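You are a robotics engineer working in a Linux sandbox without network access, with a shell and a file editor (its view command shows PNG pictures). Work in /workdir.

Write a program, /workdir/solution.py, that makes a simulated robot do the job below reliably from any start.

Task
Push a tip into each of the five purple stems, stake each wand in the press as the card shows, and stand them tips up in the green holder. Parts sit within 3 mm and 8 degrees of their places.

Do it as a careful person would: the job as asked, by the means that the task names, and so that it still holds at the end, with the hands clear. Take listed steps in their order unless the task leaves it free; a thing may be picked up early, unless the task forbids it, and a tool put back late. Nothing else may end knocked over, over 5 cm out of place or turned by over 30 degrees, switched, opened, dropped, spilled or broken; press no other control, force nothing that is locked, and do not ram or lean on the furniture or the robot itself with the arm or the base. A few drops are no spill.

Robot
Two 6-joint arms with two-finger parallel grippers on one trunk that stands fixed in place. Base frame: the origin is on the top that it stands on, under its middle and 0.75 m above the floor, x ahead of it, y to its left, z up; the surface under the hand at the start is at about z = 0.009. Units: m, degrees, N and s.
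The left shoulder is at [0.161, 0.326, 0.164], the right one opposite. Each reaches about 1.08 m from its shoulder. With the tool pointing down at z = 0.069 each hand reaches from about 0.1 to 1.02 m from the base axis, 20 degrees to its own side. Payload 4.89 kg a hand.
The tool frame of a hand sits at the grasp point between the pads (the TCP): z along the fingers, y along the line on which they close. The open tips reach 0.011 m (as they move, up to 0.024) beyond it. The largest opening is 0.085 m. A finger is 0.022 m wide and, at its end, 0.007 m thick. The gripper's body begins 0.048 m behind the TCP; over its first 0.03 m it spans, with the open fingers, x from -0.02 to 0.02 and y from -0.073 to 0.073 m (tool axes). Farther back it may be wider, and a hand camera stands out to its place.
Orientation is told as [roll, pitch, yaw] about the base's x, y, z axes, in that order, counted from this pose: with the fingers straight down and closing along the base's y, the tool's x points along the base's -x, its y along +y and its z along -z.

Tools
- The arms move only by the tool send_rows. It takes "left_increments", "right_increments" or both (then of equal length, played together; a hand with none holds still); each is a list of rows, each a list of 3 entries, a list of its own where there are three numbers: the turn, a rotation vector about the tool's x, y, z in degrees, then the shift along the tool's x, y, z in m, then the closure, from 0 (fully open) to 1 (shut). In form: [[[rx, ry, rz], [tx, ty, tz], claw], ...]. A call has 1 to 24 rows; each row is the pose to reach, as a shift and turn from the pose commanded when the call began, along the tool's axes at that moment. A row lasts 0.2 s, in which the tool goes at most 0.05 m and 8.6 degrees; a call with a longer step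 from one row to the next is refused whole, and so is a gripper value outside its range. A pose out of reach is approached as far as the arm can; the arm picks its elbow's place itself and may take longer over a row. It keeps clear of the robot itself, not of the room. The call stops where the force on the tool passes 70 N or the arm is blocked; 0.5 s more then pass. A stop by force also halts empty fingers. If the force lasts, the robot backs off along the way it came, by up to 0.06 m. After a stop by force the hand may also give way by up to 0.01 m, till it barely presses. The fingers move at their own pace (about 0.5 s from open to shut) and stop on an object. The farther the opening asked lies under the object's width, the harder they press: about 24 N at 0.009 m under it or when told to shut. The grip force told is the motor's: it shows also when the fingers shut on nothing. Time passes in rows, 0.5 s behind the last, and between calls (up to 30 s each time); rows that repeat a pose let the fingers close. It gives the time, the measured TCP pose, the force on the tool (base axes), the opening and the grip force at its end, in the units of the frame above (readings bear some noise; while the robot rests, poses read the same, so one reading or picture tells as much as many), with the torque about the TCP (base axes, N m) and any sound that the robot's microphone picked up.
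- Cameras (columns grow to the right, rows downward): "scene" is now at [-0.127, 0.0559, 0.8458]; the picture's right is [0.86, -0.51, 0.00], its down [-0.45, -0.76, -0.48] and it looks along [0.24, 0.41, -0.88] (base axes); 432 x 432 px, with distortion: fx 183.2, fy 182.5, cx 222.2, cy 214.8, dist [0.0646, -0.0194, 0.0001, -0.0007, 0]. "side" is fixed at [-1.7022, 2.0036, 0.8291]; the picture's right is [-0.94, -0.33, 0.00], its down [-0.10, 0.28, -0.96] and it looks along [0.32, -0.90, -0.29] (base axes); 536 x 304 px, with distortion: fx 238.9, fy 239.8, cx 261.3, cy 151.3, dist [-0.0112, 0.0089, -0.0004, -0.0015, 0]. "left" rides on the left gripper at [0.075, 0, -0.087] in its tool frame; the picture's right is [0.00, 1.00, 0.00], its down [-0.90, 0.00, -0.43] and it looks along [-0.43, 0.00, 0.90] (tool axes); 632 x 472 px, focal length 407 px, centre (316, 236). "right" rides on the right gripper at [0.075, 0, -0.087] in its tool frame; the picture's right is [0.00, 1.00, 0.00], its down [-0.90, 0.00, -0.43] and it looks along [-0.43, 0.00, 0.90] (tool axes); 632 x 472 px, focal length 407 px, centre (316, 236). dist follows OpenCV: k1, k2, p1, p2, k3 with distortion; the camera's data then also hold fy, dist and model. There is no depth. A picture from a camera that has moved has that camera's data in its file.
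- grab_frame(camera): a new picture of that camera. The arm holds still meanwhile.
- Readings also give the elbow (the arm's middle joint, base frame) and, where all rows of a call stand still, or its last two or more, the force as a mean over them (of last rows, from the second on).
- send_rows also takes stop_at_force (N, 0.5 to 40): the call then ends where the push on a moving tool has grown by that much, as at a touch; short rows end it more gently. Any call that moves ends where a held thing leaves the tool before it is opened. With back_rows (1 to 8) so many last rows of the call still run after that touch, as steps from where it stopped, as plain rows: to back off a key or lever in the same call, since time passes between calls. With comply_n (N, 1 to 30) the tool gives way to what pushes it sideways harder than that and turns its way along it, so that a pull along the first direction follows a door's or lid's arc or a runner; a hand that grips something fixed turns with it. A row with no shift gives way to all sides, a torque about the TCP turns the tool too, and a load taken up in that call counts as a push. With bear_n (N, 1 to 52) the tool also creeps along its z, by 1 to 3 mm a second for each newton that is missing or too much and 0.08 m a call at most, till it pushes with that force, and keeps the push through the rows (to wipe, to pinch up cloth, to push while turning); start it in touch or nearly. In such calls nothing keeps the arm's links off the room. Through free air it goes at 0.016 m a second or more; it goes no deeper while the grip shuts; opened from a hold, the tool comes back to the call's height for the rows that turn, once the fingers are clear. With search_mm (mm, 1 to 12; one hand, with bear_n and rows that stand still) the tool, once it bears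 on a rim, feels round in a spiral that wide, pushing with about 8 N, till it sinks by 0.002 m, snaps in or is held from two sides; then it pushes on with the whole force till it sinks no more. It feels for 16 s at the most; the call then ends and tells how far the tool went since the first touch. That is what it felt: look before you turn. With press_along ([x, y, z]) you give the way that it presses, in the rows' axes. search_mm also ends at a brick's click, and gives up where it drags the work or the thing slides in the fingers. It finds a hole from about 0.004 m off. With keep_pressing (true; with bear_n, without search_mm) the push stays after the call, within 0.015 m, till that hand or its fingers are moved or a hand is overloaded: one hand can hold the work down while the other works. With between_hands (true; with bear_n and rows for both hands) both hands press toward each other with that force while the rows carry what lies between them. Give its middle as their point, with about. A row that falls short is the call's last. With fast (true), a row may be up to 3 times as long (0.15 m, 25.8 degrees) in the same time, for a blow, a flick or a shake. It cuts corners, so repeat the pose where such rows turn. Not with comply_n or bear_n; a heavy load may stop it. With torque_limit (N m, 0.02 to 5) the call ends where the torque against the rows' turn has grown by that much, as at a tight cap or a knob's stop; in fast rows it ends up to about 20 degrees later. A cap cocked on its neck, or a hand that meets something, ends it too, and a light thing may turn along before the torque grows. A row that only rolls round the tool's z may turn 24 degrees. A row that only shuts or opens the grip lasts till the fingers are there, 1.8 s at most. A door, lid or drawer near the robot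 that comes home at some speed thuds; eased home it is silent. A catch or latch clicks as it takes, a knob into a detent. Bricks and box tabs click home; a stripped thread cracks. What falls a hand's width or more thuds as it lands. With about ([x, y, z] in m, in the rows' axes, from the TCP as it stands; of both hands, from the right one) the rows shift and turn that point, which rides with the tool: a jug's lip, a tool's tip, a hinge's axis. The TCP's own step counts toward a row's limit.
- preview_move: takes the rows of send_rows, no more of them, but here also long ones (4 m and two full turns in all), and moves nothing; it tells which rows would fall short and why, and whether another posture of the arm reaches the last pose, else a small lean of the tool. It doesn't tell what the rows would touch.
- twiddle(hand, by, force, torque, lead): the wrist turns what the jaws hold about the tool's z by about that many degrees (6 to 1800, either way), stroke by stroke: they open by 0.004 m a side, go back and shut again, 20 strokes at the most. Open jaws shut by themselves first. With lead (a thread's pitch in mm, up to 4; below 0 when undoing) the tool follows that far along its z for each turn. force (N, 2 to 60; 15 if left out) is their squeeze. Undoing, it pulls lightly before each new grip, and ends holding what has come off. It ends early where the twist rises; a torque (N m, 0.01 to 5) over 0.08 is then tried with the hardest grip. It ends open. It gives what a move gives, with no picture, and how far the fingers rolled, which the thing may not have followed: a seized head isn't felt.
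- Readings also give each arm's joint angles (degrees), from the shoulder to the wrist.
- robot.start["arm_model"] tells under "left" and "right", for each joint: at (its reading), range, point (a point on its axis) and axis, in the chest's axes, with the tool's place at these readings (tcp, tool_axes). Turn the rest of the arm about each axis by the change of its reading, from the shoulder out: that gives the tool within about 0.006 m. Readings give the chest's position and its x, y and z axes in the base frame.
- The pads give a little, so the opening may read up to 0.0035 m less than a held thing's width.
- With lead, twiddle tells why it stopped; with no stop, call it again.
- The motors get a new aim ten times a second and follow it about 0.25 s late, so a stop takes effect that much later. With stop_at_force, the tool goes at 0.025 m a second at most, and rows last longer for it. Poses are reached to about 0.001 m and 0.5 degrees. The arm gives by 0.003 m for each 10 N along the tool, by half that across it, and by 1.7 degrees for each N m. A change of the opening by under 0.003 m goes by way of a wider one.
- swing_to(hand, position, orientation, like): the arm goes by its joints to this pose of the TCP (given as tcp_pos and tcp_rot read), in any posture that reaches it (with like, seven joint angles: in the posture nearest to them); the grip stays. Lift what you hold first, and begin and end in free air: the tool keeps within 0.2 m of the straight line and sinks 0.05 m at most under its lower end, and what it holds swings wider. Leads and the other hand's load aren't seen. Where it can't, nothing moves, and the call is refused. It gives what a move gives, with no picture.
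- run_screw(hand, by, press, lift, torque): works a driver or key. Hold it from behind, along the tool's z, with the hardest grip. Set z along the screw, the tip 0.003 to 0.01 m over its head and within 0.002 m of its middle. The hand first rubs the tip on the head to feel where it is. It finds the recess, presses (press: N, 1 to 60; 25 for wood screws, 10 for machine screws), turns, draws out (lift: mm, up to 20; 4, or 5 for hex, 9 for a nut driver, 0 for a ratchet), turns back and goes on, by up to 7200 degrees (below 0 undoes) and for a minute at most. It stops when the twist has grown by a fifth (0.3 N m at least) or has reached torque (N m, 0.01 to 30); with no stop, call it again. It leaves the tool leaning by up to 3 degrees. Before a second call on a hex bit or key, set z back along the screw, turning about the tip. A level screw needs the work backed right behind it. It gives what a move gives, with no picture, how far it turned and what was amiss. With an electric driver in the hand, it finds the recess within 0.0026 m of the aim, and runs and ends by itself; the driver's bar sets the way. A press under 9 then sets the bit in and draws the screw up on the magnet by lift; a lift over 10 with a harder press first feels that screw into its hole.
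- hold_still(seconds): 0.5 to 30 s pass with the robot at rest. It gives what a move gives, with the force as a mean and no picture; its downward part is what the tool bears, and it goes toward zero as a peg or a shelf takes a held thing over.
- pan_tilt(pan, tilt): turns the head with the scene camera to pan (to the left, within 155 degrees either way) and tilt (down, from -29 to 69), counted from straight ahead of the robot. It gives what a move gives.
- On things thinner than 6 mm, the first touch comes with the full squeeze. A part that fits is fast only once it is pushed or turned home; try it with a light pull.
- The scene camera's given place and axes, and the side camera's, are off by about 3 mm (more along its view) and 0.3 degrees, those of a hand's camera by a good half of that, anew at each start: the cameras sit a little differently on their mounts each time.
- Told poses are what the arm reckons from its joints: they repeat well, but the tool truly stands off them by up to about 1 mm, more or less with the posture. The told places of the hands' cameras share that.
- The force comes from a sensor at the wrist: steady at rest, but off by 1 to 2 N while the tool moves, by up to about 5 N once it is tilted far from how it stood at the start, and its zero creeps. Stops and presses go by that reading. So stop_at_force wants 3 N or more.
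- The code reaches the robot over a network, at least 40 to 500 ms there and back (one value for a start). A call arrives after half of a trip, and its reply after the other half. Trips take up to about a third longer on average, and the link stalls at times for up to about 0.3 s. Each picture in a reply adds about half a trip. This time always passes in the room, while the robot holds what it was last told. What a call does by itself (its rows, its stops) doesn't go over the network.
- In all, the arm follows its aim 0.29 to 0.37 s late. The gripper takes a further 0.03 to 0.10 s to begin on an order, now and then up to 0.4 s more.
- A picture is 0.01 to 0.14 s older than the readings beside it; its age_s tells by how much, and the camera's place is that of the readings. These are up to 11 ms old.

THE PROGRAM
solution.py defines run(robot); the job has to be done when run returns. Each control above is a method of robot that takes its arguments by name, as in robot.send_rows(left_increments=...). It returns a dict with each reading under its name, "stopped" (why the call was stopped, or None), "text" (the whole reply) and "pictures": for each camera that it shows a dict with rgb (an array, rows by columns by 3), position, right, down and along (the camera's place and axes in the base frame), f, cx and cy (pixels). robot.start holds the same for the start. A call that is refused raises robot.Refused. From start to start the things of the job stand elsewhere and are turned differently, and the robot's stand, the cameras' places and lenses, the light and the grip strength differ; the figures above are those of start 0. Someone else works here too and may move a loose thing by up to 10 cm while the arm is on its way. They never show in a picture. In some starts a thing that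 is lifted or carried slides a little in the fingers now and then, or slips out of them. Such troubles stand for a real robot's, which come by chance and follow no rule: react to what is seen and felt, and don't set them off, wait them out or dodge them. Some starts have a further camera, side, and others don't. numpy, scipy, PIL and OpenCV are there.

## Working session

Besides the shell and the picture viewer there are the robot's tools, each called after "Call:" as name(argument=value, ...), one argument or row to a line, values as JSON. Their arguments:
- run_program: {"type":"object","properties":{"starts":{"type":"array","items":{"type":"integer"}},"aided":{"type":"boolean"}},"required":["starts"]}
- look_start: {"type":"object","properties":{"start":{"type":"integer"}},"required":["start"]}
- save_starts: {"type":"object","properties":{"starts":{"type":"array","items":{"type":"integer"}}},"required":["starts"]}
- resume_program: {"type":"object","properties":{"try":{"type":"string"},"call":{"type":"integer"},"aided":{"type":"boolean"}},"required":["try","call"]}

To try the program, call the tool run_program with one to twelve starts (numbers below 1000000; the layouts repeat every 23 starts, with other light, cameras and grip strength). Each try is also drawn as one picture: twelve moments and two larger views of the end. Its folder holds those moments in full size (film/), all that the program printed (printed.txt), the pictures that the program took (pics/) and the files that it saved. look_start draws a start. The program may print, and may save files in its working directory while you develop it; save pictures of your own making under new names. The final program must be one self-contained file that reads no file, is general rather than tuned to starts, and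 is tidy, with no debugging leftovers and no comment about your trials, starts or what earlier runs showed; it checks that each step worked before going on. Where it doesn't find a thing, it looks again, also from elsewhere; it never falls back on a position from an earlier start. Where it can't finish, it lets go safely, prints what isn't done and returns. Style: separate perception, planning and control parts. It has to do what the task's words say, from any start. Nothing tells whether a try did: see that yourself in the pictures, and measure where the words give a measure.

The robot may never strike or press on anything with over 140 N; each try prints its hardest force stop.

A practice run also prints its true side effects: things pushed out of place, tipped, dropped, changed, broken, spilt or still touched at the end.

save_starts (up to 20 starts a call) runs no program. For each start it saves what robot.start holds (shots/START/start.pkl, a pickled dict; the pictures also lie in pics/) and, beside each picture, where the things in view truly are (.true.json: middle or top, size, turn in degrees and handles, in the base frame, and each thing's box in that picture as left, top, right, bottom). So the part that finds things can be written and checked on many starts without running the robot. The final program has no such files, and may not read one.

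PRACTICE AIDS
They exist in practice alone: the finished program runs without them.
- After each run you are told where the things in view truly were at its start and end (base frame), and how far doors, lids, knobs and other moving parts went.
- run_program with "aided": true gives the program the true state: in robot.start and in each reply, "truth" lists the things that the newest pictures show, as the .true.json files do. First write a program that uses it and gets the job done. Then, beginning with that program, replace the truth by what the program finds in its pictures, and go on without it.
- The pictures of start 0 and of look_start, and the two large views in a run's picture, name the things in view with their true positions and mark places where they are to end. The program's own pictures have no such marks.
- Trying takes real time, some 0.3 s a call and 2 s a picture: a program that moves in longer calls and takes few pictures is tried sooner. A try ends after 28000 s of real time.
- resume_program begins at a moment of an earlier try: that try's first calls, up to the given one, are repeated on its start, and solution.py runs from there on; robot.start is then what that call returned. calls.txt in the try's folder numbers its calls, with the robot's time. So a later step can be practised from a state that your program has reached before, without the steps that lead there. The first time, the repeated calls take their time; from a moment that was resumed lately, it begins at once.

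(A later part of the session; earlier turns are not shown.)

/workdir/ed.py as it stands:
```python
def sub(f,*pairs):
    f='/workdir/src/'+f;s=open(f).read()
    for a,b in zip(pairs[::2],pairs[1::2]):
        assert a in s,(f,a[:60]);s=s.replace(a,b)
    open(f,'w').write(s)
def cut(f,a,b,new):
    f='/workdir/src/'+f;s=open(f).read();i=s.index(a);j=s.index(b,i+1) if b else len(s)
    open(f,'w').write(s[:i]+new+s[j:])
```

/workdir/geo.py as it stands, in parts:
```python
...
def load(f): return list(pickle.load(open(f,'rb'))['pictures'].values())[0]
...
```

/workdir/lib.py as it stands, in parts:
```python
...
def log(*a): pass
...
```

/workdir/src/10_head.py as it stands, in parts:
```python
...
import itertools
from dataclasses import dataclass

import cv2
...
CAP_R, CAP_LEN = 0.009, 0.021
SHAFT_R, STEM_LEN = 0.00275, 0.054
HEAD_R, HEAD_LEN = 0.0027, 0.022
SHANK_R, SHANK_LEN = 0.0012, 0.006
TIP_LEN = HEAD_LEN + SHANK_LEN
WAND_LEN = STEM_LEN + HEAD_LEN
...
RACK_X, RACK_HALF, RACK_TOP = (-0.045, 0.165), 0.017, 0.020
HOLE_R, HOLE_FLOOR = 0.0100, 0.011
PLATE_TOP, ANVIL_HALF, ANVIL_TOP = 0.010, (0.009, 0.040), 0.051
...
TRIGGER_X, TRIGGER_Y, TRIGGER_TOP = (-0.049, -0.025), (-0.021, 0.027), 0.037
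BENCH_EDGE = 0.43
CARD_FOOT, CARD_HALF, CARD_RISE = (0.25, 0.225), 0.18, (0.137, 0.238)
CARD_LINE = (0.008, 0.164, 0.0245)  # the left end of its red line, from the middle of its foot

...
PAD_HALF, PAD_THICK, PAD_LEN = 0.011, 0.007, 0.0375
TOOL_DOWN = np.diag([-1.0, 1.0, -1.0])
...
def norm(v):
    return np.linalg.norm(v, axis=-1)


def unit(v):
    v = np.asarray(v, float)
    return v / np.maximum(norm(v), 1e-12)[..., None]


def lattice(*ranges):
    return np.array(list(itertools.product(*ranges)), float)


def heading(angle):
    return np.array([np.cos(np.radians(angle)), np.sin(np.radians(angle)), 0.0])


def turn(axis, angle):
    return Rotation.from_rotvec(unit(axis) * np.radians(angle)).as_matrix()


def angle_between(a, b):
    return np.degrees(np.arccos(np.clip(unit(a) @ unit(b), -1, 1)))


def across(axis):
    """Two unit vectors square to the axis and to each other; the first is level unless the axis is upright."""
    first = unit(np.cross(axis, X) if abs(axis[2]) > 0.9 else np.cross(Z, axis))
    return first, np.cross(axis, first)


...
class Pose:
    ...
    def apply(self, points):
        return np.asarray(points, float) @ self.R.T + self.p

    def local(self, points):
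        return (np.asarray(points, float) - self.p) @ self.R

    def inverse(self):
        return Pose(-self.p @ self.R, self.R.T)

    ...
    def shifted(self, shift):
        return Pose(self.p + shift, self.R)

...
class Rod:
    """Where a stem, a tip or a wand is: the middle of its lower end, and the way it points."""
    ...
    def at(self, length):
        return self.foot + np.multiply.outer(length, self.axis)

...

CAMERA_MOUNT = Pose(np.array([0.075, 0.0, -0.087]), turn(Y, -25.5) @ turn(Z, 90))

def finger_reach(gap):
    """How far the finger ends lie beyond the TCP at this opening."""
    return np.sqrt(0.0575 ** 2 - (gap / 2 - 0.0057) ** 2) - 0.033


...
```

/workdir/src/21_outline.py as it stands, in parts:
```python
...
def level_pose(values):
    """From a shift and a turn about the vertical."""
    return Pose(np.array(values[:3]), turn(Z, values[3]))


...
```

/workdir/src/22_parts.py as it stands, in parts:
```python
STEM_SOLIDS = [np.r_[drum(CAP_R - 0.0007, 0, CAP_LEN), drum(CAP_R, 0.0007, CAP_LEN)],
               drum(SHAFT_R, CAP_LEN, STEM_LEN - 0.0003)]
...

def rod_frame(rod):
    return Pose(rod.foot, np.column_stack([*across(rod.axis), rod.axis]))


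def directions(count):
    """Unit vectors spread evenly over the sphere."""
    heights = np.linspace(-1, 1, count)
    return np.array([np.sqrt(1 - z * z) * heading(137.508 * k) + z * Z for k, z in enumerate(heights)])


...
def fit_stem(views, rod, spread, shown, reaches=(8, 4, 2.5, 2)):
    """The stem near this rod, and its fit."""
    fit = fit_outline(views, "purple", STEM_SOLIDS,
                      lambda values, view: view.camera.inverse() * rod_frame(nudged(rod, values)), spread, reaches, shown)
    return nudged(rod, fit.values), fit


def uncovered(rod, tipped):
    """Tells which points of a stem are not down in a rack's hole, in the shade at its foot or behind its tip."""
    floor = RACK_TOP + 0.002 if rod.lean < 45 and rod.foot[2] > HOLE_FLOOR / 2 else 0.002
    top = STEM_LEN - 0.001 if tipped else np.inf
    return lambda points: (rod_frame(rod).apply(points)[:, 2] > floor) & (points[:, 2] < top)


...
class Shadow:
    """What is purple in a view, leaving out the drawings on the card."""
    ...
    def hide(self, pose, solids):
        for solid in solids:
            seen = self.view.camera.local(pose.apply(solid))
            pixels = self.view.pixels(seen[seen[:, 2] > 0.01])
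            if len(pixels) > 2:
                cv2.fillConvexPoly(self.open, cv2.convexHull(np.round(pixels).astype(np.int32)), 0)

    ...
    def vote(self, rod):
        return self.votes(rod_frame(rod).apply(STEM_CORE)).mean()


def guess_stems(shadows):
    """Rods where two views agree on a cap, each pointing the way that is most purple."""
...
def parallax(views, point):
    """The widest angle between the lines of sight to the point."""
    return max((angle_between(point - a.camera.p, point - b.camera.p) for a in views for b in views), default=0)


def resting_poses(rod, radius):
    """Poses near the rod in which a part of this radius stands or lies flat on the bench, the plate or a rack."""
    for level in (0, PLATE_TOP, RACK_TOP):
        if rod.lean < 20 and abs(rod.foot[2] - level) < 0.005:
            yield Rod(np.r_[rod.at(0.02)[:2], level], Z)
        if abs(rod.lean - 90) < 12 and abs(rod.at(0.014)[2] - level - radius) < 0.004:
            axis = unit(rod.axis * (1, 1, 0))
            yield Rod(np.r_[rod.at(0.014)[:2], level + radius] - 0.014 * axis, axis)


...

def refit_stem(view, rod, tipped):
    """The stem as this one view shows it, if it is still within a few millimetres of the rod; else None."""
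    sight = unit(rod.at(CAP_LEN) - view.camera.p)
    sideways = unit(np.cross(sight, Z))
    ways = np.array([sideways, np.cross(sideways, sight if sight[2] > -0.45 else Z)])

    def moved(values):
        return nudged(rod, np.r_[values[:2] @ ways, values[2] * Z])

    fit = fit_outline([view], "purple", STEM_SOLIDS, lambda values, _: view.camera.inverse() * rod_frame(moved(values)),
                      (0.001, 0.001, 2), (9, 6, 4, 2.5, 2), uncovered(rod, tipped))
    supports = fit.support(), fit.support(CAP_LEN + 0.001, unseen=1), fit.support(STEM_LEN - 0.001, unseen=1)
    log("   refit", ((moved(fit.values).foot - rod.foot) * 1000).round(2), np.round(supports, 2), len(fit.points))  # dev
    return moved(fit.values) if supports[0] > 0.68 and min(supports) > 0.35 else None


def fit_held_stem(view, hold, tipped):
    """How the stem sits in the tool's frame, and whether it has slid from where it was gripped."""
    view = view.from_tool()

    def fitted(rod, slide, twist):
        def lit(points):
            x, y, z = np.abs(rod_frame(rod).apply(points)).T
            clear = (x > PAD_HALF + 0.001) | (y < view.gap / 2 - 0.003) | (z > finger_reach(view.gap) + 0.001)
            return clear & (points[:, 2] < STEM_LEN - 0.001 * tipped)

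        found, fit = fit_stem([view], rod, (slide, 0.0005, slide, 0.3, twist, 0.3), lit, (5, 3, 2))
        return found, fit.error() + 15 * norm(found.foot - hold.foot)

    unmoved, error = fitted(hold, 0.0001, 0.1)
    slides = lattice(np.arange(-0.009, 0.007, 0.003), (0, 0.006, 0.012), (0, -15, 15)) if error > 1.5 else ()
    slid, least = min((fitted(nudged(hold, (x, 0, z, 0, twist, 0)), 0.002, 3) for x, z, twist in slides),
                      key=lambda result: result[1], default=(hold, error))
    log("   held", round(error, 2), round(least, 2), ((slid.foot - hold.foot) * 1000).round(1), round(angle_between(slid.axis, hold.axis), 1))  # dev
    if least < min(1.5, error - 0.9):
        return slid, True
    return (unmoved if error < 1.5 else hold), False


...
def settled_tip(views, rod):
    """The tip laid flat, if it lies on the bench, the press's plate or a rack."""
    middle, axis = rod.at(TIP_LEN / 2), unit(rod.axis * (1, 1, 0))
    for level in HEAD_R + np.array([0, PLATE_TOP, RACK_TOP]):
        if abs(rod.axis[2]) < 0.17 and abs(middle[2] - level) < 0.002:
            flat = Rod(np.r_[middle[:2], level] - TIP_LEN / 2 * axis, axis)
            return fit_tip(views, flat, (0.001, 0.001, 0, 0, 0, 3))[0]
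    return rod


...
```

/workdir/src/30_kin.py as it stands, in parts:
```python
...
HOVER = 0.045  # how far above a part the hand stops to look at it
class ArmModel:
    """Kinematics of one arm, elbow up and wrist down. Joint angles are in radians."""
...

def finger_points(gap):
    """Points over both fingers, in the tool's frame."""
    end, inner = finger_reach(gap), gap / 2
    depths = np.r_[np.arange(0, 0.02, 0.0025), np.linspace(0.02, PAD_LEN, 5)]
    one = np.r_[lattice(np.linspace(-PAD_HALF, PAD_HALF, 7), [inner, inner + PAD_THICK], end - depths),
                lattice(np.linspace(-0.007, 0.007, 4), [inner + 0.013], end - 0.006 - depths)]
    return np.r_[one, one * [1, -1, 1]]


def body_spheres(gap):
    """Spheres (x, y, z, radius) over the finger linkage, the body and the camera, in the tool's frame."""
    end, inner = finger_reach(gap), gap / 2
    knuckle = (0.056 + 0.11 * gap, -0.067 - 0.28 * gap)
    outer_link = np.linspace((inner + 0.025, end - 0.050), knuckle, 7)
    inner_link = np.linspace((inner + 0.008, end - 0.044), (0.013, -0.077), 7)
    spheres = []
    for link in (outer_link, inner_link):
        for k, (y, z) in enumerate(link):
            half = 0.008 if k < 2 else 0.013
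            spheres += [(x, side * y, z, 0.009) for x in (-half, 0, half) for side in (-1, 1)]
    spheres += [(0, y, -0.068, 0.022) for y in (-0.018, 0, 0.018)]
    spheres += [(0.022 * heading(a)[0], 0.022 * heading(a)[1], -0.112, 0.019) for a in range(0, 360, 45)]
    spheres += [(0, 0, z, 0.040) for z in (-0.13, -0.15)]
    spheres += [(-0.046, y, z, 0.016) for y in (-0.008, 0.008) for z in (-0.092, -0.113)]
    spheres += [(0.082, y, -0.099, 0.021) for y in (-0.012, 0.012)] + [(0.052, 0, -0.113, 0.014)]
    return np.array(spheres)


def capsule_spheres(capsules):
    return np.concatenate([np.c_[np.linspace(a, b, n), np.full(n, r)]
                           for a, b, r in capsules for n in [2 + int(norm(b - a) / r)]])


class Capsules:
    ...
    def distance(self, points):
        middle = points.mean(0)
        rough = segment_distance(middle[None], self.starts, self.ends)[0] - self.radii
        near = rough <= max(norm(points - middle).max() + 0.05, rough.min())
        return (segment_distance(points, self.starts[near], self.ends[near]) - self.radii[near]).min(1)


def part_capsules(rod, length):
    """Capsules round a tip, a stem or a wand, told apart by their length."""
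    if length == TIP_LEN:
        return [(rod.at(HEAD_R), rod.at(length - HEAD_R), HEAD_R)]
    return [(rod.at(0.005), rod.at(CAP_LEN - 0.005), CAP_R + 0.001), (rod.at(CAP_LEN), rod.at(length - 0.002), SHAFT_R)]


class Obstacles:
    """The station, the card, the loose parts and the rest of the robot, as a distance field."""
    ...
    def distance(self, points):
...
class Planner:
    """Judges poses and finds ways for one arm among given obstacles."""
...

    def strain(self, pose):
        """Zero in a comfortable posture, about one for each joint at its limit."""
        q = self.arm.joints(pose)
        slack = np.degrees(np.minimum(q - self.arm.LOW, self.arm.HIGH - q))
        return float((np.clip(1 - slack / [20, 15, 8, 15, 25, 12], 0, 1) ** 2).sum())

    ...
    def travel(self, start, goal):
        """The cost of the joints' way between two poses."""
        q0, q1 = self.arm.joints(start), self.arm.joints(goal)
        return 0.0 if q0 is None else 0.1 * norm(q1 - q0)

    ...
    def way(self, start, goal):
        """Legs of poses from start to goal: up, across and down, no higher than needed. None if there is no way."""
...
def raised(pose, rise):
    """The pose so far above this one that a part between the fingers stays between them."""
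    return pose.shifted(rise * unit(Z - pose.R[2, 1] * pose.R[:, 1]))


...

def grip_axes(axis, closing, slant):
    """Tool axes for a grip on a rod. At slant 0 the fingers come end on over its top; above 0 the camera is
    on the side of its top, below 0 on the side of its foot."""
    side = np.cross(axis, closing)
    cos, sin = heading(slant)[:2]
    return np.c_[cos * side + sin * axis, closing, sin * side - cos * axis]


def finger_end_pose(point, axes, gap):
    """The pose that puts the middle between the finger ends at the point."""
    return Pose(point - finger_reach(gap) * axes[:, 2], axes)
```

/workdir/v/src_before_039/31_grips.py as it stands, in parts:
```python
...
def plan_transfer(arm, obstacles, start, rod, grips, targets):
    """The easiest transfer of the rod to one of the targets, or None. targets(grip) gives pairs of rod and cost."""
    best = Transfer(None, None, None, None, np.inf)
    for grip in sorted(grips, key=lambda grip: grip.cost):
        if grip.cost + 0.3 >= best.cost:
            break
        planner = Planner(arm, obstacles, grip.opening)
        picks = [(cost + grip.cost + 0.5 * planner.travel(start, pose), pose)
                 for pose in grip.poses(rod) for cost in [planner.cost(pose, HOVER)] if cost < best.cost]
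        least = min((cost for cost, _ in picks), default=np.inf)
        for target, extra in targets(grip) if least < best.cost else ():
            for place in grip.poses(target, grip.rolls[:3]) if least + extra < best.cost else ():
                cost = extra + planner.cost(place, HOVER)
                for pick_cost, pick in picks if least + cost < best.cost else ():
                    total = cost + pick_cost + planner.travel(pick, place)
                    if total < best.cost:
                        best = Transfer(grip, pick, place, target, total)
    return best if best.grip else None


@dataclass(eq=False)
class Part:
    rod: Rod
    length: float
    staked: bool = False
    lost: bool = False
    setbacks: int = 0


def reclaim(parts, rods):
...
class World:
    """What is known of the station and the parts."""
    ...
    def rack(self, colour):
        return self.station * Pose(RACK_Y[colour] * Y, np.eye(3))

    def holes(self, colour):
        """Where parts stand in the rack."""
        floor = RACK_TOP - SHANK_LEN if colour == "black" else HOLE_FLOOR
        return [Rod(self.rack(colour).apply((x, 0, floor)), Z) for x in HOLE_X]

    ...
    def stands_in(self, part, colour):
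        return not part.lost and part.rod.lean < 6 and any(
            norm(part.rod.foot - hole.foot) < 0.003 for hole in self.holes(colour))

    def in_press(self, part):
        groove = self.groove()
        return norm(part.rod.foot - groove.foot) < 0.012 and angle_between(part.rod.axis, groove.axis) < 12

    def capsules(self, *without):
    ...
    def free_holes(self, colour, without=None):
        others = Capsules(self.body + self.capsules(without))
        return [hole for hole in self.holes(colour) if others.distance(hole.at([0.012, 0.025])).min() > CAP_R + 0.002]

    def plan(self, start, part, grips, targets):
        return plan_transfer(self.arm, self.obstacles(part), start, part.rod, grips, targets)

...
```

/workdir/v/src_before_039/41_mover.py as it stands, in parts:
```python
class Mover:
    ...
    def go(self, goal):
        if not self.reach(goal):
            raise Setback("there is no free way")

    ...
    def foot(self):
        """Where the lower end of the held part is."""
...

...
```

```bash
cd /workdir && python3 - <<'E'
from ed import *
sub('22_parts.py','''    if least < min(1.5, error - 0.9):
''','''    if least < min(1.5, error - 0.9) and max(norm(slid.at(STEM_ENDS) - hold.at(STEM_ENDS))) > 0.003:
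''','''

def rod_frame(rod):''','''STEM_ENDS = np.array([0, STEM_LEN])


def rod_frame(rod):''')
sub('22_parts.py','''Z)]
STEM_ENDS''','''Z)]
STEM_ENDS''')
cut('22_parts.py','def resting_poses','def refit_stem','''def resting_poses(rod):
    """Poses with the cap near this rod's in which a stem stands or lies flat on the bench, the plate or a rack."""
    cap = rod.at(CAP_LEN / 2)
    for level, (axis, height) in itertools.product(LEVELS, ((Z, CAP_LEN / 2), (unit(rod.axis * (1, 1, 0)), CAP_R))):
        if abs(cap[2] - level - height) < 0.007 and angle_between(axis, rod.axis) < 50:
            yield Rod(np.r_[cap[:2], level + height] - CAP_LEN / 2 * axis, axis)


def likeliest_stem(views, guess, tipped):
    """The stem near the guess that fits the views best, rather one at rest than a leaning one; and its support."""
    rod, _ = fit_stem(views, guess, (0.003,) * 3 + (10,) * 3, uncovered(guess, tipped), (8, 4))
    rod, fit = fit_stem(views, rod, (0.003,) * 3 + (10,) * 3, uncovered(rod, tipped), (6, 3, 2))
    results = [(rod, fit.support() - 0.06)]
    for resting in resting_poses(rod):
        resting, fit = fit_stem(views, resting, (0.003, 0.003, 0.0003, 0, 0, 5), uncovered(resting, tipped), (8, 5, 3, 2))
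        results.append((resting, fit.support()))
    return max(results, key=lambda result: result[1])


def find_stems(views, card, tipped):
    """Every stem that at least two of the views show, however it stands or lies."""
    shadows = [Shadow(view, card) for view in views]

    def votes(rod):
        return np.array([shadow.vote(rod) for shadow in shadows])

    def showing(rod, least):
        return list(itertools.compress(views, votes(rod) > least))

    stems = []
    for guess in sorted(guess_stems(shadows), key=lambda rod: -np.maximum(votes(rod), 0).sum()):
        if len(showing(guess, 0.1)) < 2:
            continue
        rod, support = likeliest_stem(showing(guess, 0), guess, tipped)
        log("   stem?", rod.foot.round(4), rod.axis.round(2), round(support, 2), votes(rod).round(1))  # dev
        if support > (0.48 if votes(rod).sum() > 1 else 0.7) and parallax(showing(rod, 0.2), rod.foot) > 15:
            stems.append(rod)
            for shadow in shadows:
                shadow.hide(rod_frame(rod), STEM_SOLIDS)
    return stems


''')
sub('22_parts.py','''if supports[0] > 0.68 and min(supports) > 0.35 else None''','''if supports[0] > 0.68 and min(supports) > 0.35 and len(fit.points) > 20 else None''',
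'for level in HEAD_R + np.array([0, PLATE_TOP, RACK_TOP]):','for level in HEAD_R + np.array(LEVELS):')
sub('10_head.py','BENCH_EDGE = 0.43\n','BENCH_EDGE = 0.43\nLEVELS = (0, PLATE_TOP, RACK_TOP)\n')
s=open('src/22_parts.py').read();a=s.index('def rod_frame');b=s.index('def directions');fr=s[a:b];open('src/22_parts.py','w').write(s[:a]+s[b:])
sub('10_head.py','CAMERA_MOUNT = Pose','''def rod_frame(rod):
    """The frame with z along the rod; where that isn't upright, x is level and y points up."""
    return Pose(rod.foot, np.column_stack([*across(rod.axis), rod.axis]))


CAMERA_MOUNT = Pose''')
sub('30_kin.py','''    def strain(self, pose):''','''    def fitting(self, poses):
        """Those of the poses in which the corners of the pads are free; a quick first test."""
        corners = self.fingers[np.abs(self.fingers[:, 0]) == PAD_HALF][::13]
        rooms = self.obstacles.distance(np.concatenate([pose.apply(corners) for pose in poses])) if poses else []
        return list(itertools.compress(poses, np.reshape(rooms, (-1, len(corners))).min(1) > 0.001))

    def strain(self, pose):''')
cut('31_grips.py','def grip_axes','@dataclass(eq=False)\nclass Part','''def finger_end_pose(point, axes, gap):
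    """The pose that puts the middle between the finger ends at the point."""
    return Pose(point - finger_reach(gap) * axes[:, 2], axes)


NARROW_ROLLS = (0, -12, 12)
WIDE_ROLLS = NARROW_ROLLS + (-24, 24, -36, 36, -50, 50)


@functools.lru_cache(None)
def rolled(angle):
    return Pose(np.zeros(3), turn(Z, angle))


@dataclass(frozen=True, eq=False)
class Grip:
    """How the fingers hold a rod: the tool's pose in the rod's frame, and how far it may roll round a lying one."""
    tool: Pose
    width: float
    opening: float
    cost: float
    rolls: tuple = NARROW_ROLLS

    def poses(self, rod, rolls=None):
        """The grip from all round an upright rod, or from above a lying one."""
        frame, angles = rod_frame(rod), range(0, 360, 15) if abs(rod.axis[2]) > 0.86 else rolls or self.rolls
        return [pose for angle in angles for pose in [frame * rolled(angle) * self.tool] if pose.R[2, 2] < 0.01]

    @property
    def fingers(self):
        return self.tool.apply(finger_points(self.width))


def slanted_axes(slant):
    """Tool axes in a rod's frame. At slant 0 the fingers come end on over its top, at 90 square to it; above 0 the
    camera is on the side of its top, below 0 on the side of its foot."""
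    cos, sin = heading(abs(slant))[:2]
    closing, ahead = (X if slant < 0 else -X), -sin * Y - cos * Z
    return np.c_[np.cross(closing, ahead), closing, ahead]


def side_grip(slant, along, beyond, width, opening, cost):
    """The grip that has the middle of the finger ends so far along the rod and so far beyond its axis."""
    return Grip(finger_end_pose(along * Z - beyond * Y, slanted_axes(slant), width), width, opening, cost)


def shaft_grips(rod):
    """Grips on the shaft with which a stem or a wand can be stood in a hole."""
    slants, best = ((0, 15, 30, 45, 60), 0) if rod.lean < 30 else ((15, 25, 35, 45, 55, 65, 75), rod.lean / 2)
    places = [(0.036, 0, 0.021, 0), (0.036, 0, 0.013, 0.6)]
    places += [(0.046, aside, 0.0105, 1.2 + 50 * abs(aside)) for aside in ((0, -0.005, 0.005) if rod.lean < 30 else (0,))]
    grips = []
    for slant, side, (along, aside, opening, cost) in itertools.product(slants, (1, -1), places):
        cos, sin = heading(slant)[:2]
        beyond = min(0.004 * sin, 0.0065 - PAD_HALF * cos) if rod.lean > 60 else 0.002 * sin + aside
        if (slant or side > 0) and (slant < 20 or not aside):
            grips.append(side_grip(side * slant, along, beyond, 2 * SHAFT_R, opening,
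                                   abs(slant - best) / 50 + 0.2 * (side > 0 and slant > 20) + cost))
    return grips


def cap_grips(slants):
    """Grips on the cap that keep the fingers off the trigger while the wand lies in the press."""
    grips = []
    for slant in slants:
        cos, sin = heading(slant)[:2]
        start, corner = (0.0138, 0.0182) if slant >= 60 else (0.0145, 0.007 / cos)
        ahead = corner - PAD_HALF
        grips.append(side_grip(slant, start + ahead * sin, ahead * cos, 2 * CAP_R, 0.028, abs(slant - 60) / 60))
    return grips


def tip_grips(rod):
    """Grips on a tip's head that leave its shank free."""
    if rod.lean < 30:
        return [side_grip(slant, 0.013 + 0.005 * sin, 0.002 * sin, 2 * HEAD_R, 0.015, abs(slant) / 40 + 0.1 * (slant > 0))
                for slant in (0, 10, -10, 20, -20, 30, -30, 45, -45, 60, -60) for sin in [abs(heading(slant)[1])]]
    return [side_grip(side * slant, 0.020 - 0.002 * cos, 0.0015 - PAD_HALF * cos, 2 * HEAD_R, opening,
                      (90 - slant) / 30 + 0.2 * (side < 0) + cost)
            for slant in (90, 85, 75, 65, 55, 45) for cos in [heading(slant)[0]] for side in (1, -1)
            for opening, cost in ((0.015, 0), (0.010, 0.6))]


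def loose_grips(rod, length):
    """Any grip with which a part can be taken out of a tight spot: from the side, or by its two ends."""
    if length == TIP_LEN:
        spots = [(0.017, HEAD_R, 0), (0.009, HEAD_R, 0.4), (0.024, HEAD_R, 0.6)]
        spans, depths = [(TIP_LEN, 0.0012), (TIP_LEN, 0)], [(0.0015, 0)]
    else:
        spots = [(0.0105, CAP_R, 0), (0.003, CAP_R, 0.5), (0.018, CAP_R, 0.4), (0.034, SHAFT_R, 0.2),
                 (0.050, SHAFT_R, 0.7)] + [(0.066, HEAD_R, 1.0)] * (length == WAND_LEN)
        spans, depths = [(CAP_LEN, -0.004), (length, 0.003)], [(0.005, 0), (0.002, 0.5)]
    grips = []
    for (along, radius, cost), (depth, shallow), aside, slant in itertools.product(
            spots, depths, (0, -0.008, 0.008), [-0.1, *range(-180, 181, 15)]):
        axes = slanted_axes(slant)
        grip = Grip(finger_end_pose(along * Z + axes @ (aside, 0, depth), axes, 2 * radius), 2 * radius, 2 * radius + 0.006,
                    abs(abs(slant) - rod.lean) / 60 + cost + shallow + 40 * abs(aside), WIDE_ROLLS)
        _, up, ahead = grip.fingers.T
        if length == TIP_LEN or radius == CAP_R or not np.any((ahead < CAP_LEN + 0.002) & (np.abs(up) < CAP_R + 0.002)):
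            grips.append(grip)
    for (span, depth), aside, side in itertools.product(spans, (0, -0.005, 0.005, -0.0098, 0.0098), (1, -1)):
        axes = np.c_[side * X, side * Z, -Y]
        grips.append(Grip(finger_end_pose(span / 2 * Z + axes @ (aside, 0, depth), axes, span), span, span + 0.007,
                          0.8 + 10 * span + 40 * abs(aside) + 0.5 * (depth == 0), WIDE_ROLLS))
    return grips


@dataclass(frozen=True, eq=False)
class Goal:
    """Where a part is to go. grips(rod) gives the grips that serve, targets(grip) pairs of rod and cost."""
    grips: Callable
    targets: Callable


@dataclass(frozen=True, eq=False)
class Transfer:
    """How a part is moved: the grip, the tool's poses at both ends, and where the part is let go."""
    grip: Grip
    pick: Pose
    place: Pose
    target: Rod
    cost: float

    @property
    def frees(self):
        """Whether it only takes the part out of a tight spot."""
        return self.grip.rolls == WIDE_ROLLS


def plan_transfer(arm, obstacles, start, rod, goal, failed=()):
    """The easiest transfer of the rod to the goal, or None. Grips like those that have failed count as hard."""
    def bad_luck(pose):
        return sum(np.exp(-norm(pose.p - other.p) / 0.02 - norm((pose.R - other.R).ravel())) for other in failed)

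    best = Transfer(None, None, None, None, np.inf)
    for grip in sorted(goal.grips(rod), key=lambda grip: grip.cost):
        if grip.cost + 0.3 >= best.cost:
            break
        planner = Planner(arm, obstacles, grip.opening)
        picks = [(cost + grip.cost + 0.5 * planner.travel(start, pose) + 3 * bad_luck(pose), pose)
                 for pose in planner.fitting(grip.poses(rod)) for cost in [planner.cost(pose, HOVER)] if cost < best.cost]
        least = min((cost for cost, _ in picks), default=np.inf)
        for target, extra in goal.targets(grip) if least < best.cost else ():
            for place in grip.poses(target, NARROW_ROLLS) if least + extra < best.cost else ():
                cost = extra + planner.cost(place, HOVER)
                for pick_cost, pick in picks if least + cost < best.cost else ():
                    total = cost + pick_cost + planner.travel(pick, place)
                    if total < best.cost:
                        best = Transfer(grip, pick, place, target, total)
    return best if best.grip else None


''')
sub('10_head.py','from dataclasses import dataclass\n','from dataclasses import dataclass, field\nfrom typing import Callable\n')
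sub('31_grips.py','    setbacks: int = 0\n','    setbacks: int = 0\n    failed_grips: list = field(default_factory=list)\n')
sub('30_kin.py','def finger_points(gap):','@functools.lru_cache(256)\ndef finger_points(gap):','def body_spheres(gap):','@functools.lru_cache(256)\ndef body_spheres(gap):')
sub('31_grips.py','''    def in_press(self, part):
        groove = self.groove()
        return norm(part.rod.foot - groove.foot) < 0.012 and angle_between(part.rod.axis, groove.axis) < 12
''','''    def in_press(self, rod):
        groove = self.groove()
        return norm(rod.foot - groove.foot) < 0.012 and angle_between(rod.axis, groove.axis) < 12
''')
cut('31_grips.py','    def plan(self, start, part, grips, targets):',None,'''    def standing(self, holes):
        """The goal of standing a stem or a wand in one of the holes, rather an early one."""
        def targets(grip):
            short = max(RACK_TOP - HOLE_FLOOR + 0.0015 - grip.fingers[:, 2].min(), 0.0015)
            return [(Rod(hole.at(short), Z), 0.25 * k) for k, hole in enumerate(holes)]

        return Goal(lambda rod: cap_grips((60, 55, 50, 45, 40)) if self.in_press(rod) else shaft_grips(rod), targets)

    def laying(self):
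        """The goal of laying a wand in the groove, a little short of the stop and above the trigger."""
        groove = self.groove()
        return Goal(lambda rod: cap_grips((60, 65)), lambda grip: [(Rod(groove.at(-0.003) + 0.0015 * Z, groove.axis), 0)])

    @staticmethod
    def tipping(stem):
        return Goal(tip_grips, lambda grip: [(Rod(stem.rod.at(STEM_LEN - SHANK_LEN), Z), 0)])

    def plan(self, start, part, goal):
        return plan_transfer(self.arm, self.obstacles(part), start, part.rod, goal, part.failed_grips)

    def clear_spots(self, part):
        """Places on the bench where the part can lie with room round it, the roomiest first."""
        obstacles, spots = self.obstacles(part), []
        places = self.station.apply(lattice(np.arange(-0.16, 0.23, 0.03), np.arange(-0.24, BENCH_EDGE - 0.07, 0.02), [0.024]))
        places = places[(obstacles.distance(places) > 0.022) & (norm((places - self.arm.base)[:, :2]) > 0.18)]
        height = 0.001 + (HEAD_R if part.length == TIP_LEN else CAP_R)
        for place, angle in itertools.product(places, range(0, 360, 30)):
            rod = Rod(place - 0.015 * heading(angle), heading(angle))
            if obstacles.distance(rod.at(np.linspace(0, part.length, 5))).min() > 0.022:
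                room = obstacles.distance(rod.at([-0.03, 0.03, 0.09]) + 0.056 * Z).min()
                spots.append((room - 0.05 * norm(place - part.rod.foot), Rod(np.r_[rod.foot[:2], height], rod.axis)))
        return [rod for _, rod in sorted(spots, key=lambda spot: -spot[0])]

    def plan_freeing(self, start, part, goal):
        """A transfer that lays the part where it can be taken up for the goal."""
        obstacles, spots = self.obstacles(part), self.clear_spots(part)
        easily = Goal(lambda rod: sorted(goal.grips(rod), key=lambda grip: grip.cost)[:8], goal.targets)

        @functools.lru_cache(None)
        def onward(spot):
            transfer = plan_transfer(self.arm, obstacles, start, Rod(spot.foot - 0.001 * Z, spot.axis), easily)
            return transfer.cost if transfer else np.inf

        def targets(grip):
            planner = Planner(self.arm, obstacles, grip.opening)
            reached = (spot for spot in spots if any(planner.cost(pose, HOVER) < 1 for pose in grip.poses(spot, [0])))
            useful = (spot for spot in itertools.islice(reached, 60) if onward(spot) < 3)
            return [(spot, 0.3 * onward(spot)) for spot in itertools.islice(useful, 2)]

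        return self.plan(start, part, Goal(lambda rod: loose_grips(rod, part.length), targets))

    def plan_setting_down(self, planner, start, part, hold):
        """Poses that have the held part, tilted as it is, a little above a clear spot."""
        rod = hold.moved(start)
        for spot in self.clear_spots(part):
            pose = Pose(start.p, turn(Z, bearing_of(spot.axis) - bearing_of(rod.axis + 1e-6 * X)) @ start.R)
            ends = hold.moved(pose).at(np.array([0, part.length]))
            pose = pose.shifted(np.r_[(spot.at(part.length / 2) - ends.mean(0))[:2], 0.03 - ends[:, 2].min()])
            if planner.cost(pose.shifted(-0.012 * Z), HOVER) < 1:
                yield pose

    def reserved_grip(self, start, part, loose):
        """Of the grips that would get the stem if the other loose ones were gone, the best, as a transfer."""
        obstacles = self.obstacles(*loose)
        for grips in (shaft_grips, lambda rod: loose_grips(rod, STEM_LEN)):
            transfer = plan_transfer(self.arm, obstacles, start, part.rod, Goal(grips, None))
            if transfer:
                return transfer
        return None

    def harmless_holes(self, part, reserved):
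        """The free yellow holes in which the stem would be least in the way of the reserved grips."""
        def harm(hole):
            obstacles = Obstacles(self.station, self.card, part_capsules(hole, STEM_LEN))
            return sum(Planner(self.arm, obstacles, transfer.grip.opening).cost(transfer.pick, HOVER) == np.inf
                       for other, transfer in reserved.items() if transfer and other is not part)

        harms = {hole: harm(hole) for hole in self.free_holes("yellow", part)}
        return [hole for hole in harms if harms[hole] == min(harms.values())]

    def plan_racking(self, start, loose):
        """Which of the loose stems to move next, and how. Those in tight spots go first, while there is most room."""
        reserved = {part: self.reserved_grip(start, part, loose) for part in loose}
        order = sorted(filter(reserved.get, loose), key=lambda part: part.setbacks - reserved[part].cost - part.rod.lean / 45)
        for part in order:
            goal = self.standing(self.harmless_holes(part, reserved))
            transfer = (self.plan_freeing if reserved[part].frees else self.plan)(start, part, goal)
            if transfer and (transfer.frees or transfer.cost < reserved[part].cost + 1.3):
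                return part, transfer
        for plan, part in itertools.product((self.plan, self.plan_freeing), order):
            transfer = plan(start, part, self.standing(self.free_holes("yellow", part)))
            if transfer:
                return part, transfer
        return loose[0], None


''')
sub('31_grips.py','''        least = min((cost for cost, _ in picks), default=np.inf)
        for target''','''        least, easiest = min(picks, key=lambda pick: pick[0], default=(np.inf, None))
        if goal.targets is None and least < best.cost:
            best = Transfer(grip, easiest, easiest, rod, least)
        for target''','''gives the grips that serve, targets(grip) pairs of rod and cost."""''','''gives the grips that serve, targets(grip) pairs of rod and cost.
    With no targets, the part is only to be gripped."""''')
sub('10_head.py','def turn(axis, angle):','''def bearing_of(v):
    return np.degrees(np.arctan2(v[1], v[0]))


def turn(axis, angle):''')
E
cat > t_plan.py <<'E'
from lib import *
import sys
A=ArmModel(pickle.load(open('shots/0/start.pkl','rb'))['arm_model']['left'],np.array([0,0,0.164]))
BODY=pickle.load(open('runs/020_start4/v007.pkl','rb'))['body']
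exec(open('gd.py').read())
def desc(W,t): return 'NONE' if t is None else '%s/c%.1f/h%d'%(gd(t.grip),t.cost,round((W.station.local(t.target.foot)[0]+0.024)/0.042))
FAIL=[]
class Sim:
    def __init__(s,W): s.W=W;s.cur=Pose(np.array([0.35,0.6,0.3]),TOOL_DOWN);s.out=[]
    def do(s,p,t):
        W=s.W;s.out.append(('FREE ' if t and t.frees else '')+desc(W,t))
        if t is None: return
        P=Planner(A,W.obstacles(),t.grip.opening)
        if not P.way(s.cur,raised(t.pick,HOVER)): s.out.append('NOWAY1');FAIL.append((P,s.cur,raised(t.pick,HOVER)))
        P=Planner(A,W.obstacles(p),t.grip.width,part_capsules(p.rod.moved(t.pick.inverse()),p.length))
        if not P.way(raised(t.pick,0.03),raised(t.place,0.03)): s.out.append('NOWAY2');FAIL.append((P,raised(t.pick,0.03),raised(t.place,0.03)))
        s.cur=raised(t.place,HOVER);p.rod=Rod(t.target.foot-0.001*Z,t.target.axis)
def sim(W,rest=True):
    S=Sim(W);do=S.do;out=S.out;W.tips=[Part(h,TIP_LEN) for h in W.holes('black')]
    def seat(p,c): p.rod=min(W.holes(c),key=lambda h:norm(h.foot-p.rod.foot))
    t0=time.time()
    for _ in range(9):
        loose=[p for p in W.stems if not W.stands_in(p,'yellow')]
        if not loose: break
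        p,t=W.plan_racking(S.cur,loose);do(p,t)
        if t and t.frees: continue
        if t: seat(p,'yellow')
        else: out.append('%s%s'%(W.station.local(p.rod.foot).round(3),p.rod.axis.round(2)));p.rod=W.free_holes('yellow',p)[0]
    out.append('%.0fs'%(time.time()-t0))
    if not rest: return ' '.join(out)
    t0=time.time();out.append('\n  tips');W.stems.sort(key=lambda p:p.rod.foot[0])
    for p,tip in list(zip(W.stems,W.tips)):
        do(tip,W.plan(S.cur,tip,W.tipping(p)));W.tips.remove(tip);p.length=WAND_LEN
    out.append('%.0fs\n  wands'%(time.time()-t0));t0=time.time()
    for p in W.stems[::-1]:
        t=W.plan(S.cur,p,W.laying())
        if t is None:
            out.append('MOVE');do(p,W.plan(S.cur,p,W.standing(W.free_holes('yellow')[::-1])));seat(p,'yellow');t=W.plan(S.cur,p,W.laying())
        do(p,t);p.rod=W.groove();do(p,W.plan(S.cur,p,W.standing(W.free_holes('green',p))));seat(p,'green');out.append('|')
    return ' '.join(out)+' %.0fs'%(time.time()-t0)
def w2():
    s,c,st=pickle.load(open('w2.pkl','rb'));W=World(A,Pose(*s),BODY);W.card=Pose(*c);W.stems=[Part(Rod(*r),STEM_LEN) for r in st];return W
def empty(y):
    W=World(A,Pose(np.array([0.25,y,0]),np.eye(3)),BODY);W.card=W.station*level_pose((0.25,0.225,0,0));return W
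def scatter(seed,y0=None,lying=0.4):
    g=np.random.default_rng(seed);y=g.choice([0.07,0.07,0.37,0.42,0.47,0.52]);W=empty(y0 or y)
    W.card=W.station*level_pose((0.25+g.uniform(-0.03,0.03),0.225+g.uniform(-0.015,0.01),0,g.uniform(-5,5)))
    while len(W.stems)<5:
        c=W.station.apply((g.uniform(-0.11,0.22),g.uniform(0.19,0.42),0));a=heading(g.uniform(0,360))
        r=Rod(c-0.027*a+CAP_R*Z,a) if g.random()<lying else Rod(c,Z)
        ob=W.obstacles();ob.boxes=ob.boxes[ob.boxes[:,5]>0];S=capsule_spheres(part_capsules(r,STEM_LEN))
        if min((ob.distance(S[:,:3]*(1,1,0)+z*Z)-0.009).min() for z in (0.001,0.02,0.04,0.06,0.08))>0.002 and norm((S[:,:3]-A.base)[:,:2]).min()>0.095 and W.station.local(r.at(0.01))[1]<0.415: W.stems.append(Part(r,STEM_LEN))
    return W
if __name__=='__main__':
    for s in range(int(sys.argv[1]),int(sys.argv[2])):
        W=scatter(s);o=sim(W,False)
        if 'NO' in o or 'FREE' in o: print(s,W.station.p[1],o,flush=True)
E
cat > gd.py <<'E'
def gd(g):
    R=g.tool.R;e=g.tool.apply(finger_reach(g.width)*Z)*1000
    if abs(R[2,1])>0.9: return 'end%d%+d'%(g.width*1000,e[0])
    return 's%d@%d%+d'%(round(np.degrees(np.arctan2(R[2,0],-R[2,2]))),round(e[2]),round(-e[1]))+('C' if g.width>0.01 else '')+('n' if g.opening<0.014 else '')
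E
cat > a.py <<'E'
from t_plan import *
for y,guard in ((0.07,0.026),(0.07,0.032),(0.37,0.032),(0.52,0.032)):
    A.guard=guard;W=empty(y);W.stems=[Part(h,STEM_LEN) for h in W.holes('yellow')];print(y,guard,sim(W))
A.guard=0.026
W=empty(0.47);W.stems=[Part(Rod(W.station.apply((-0.0246,0.1948,0)),Z),STEM_LEN)];print(sim(W,False))
W=empty(0.42);W.stems=[Part(Rod(W.station.apply((-0.0455,0.2465,0.009)),unit((-0.355,-0.935,0))),STEM_LEN)];print(sim(W,False))
print(sim(w2(),False))
E
python3 a.py
```

```text
Traceback (most recent call last):
  File "<stdin>", line 73, in <module>
  File "/workdir/ed.py", line 7, in cut
    f='/workdir/src/'+f;s=open(f).read();i=s.index(a);j=s.index(b,i+1) if b else len(s)
                                           ~~~~~~~^^^
ValueError: substring not found
Traceback (most recent call last):
  File "/workdir/a.py", line 3, in <module>
    A.guard=guard;W=empty(y);W.stems=[Part(h,STEM_LEN) for h in W.holes('yellow')];print(y,guard,sim(W))
                                                                                                 ~~~^^^
  File "/workdir/t_plan.py", line 33, in sim
    do(tip,W.plan(S.cur,tip,W.tipping(p)));W.tips.remove(tip);p.length=WAND_LEN
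                            ^^^^^^^^^
AttributeError: 'World' object has no attribute 'tipping'
```

```bash
cd /workdir && grep -n 'def grip_axes\|def finger_end_pose\|^class Grip\|^class Part\|def camera_pose' src/*; ls -t /tmp/bash_jobs.$UID/ | head -3; ls /tmp/bash_jobs.$UID/$(ls -t /tmp/bash_jobs.$UID/ | sed -n 2p); grep -rl 'def slanted_axes' /tmp 2>/dev/null | head; tail -5 src/31_grips.py; head -4 src/31_grips.py; head -3 src/40_hand.py
```

```text
src/30_kin.py:315:def camera_pose(target, bearing, tilt, distance):
src/30_kin.py:323:def grip_axes(axis, closing, slant):
src/30_kin.py:331:def finger_end_pose(point, axes, gap):
src/31_grips.py:2:class Grip:
src/31_grips.py:97:class Part:
da37133f750a
da37133f750a
            if transfer:
                return part, transfer
        return loose[0], None


@dataclass(frozen=True)
class Grip:
    """How the fingers hold a rod: their slant, and how far along and beyond its axis the middle of their ends is."""
    slant: float
# ======================================================================
# Control
# ======================================================================
```

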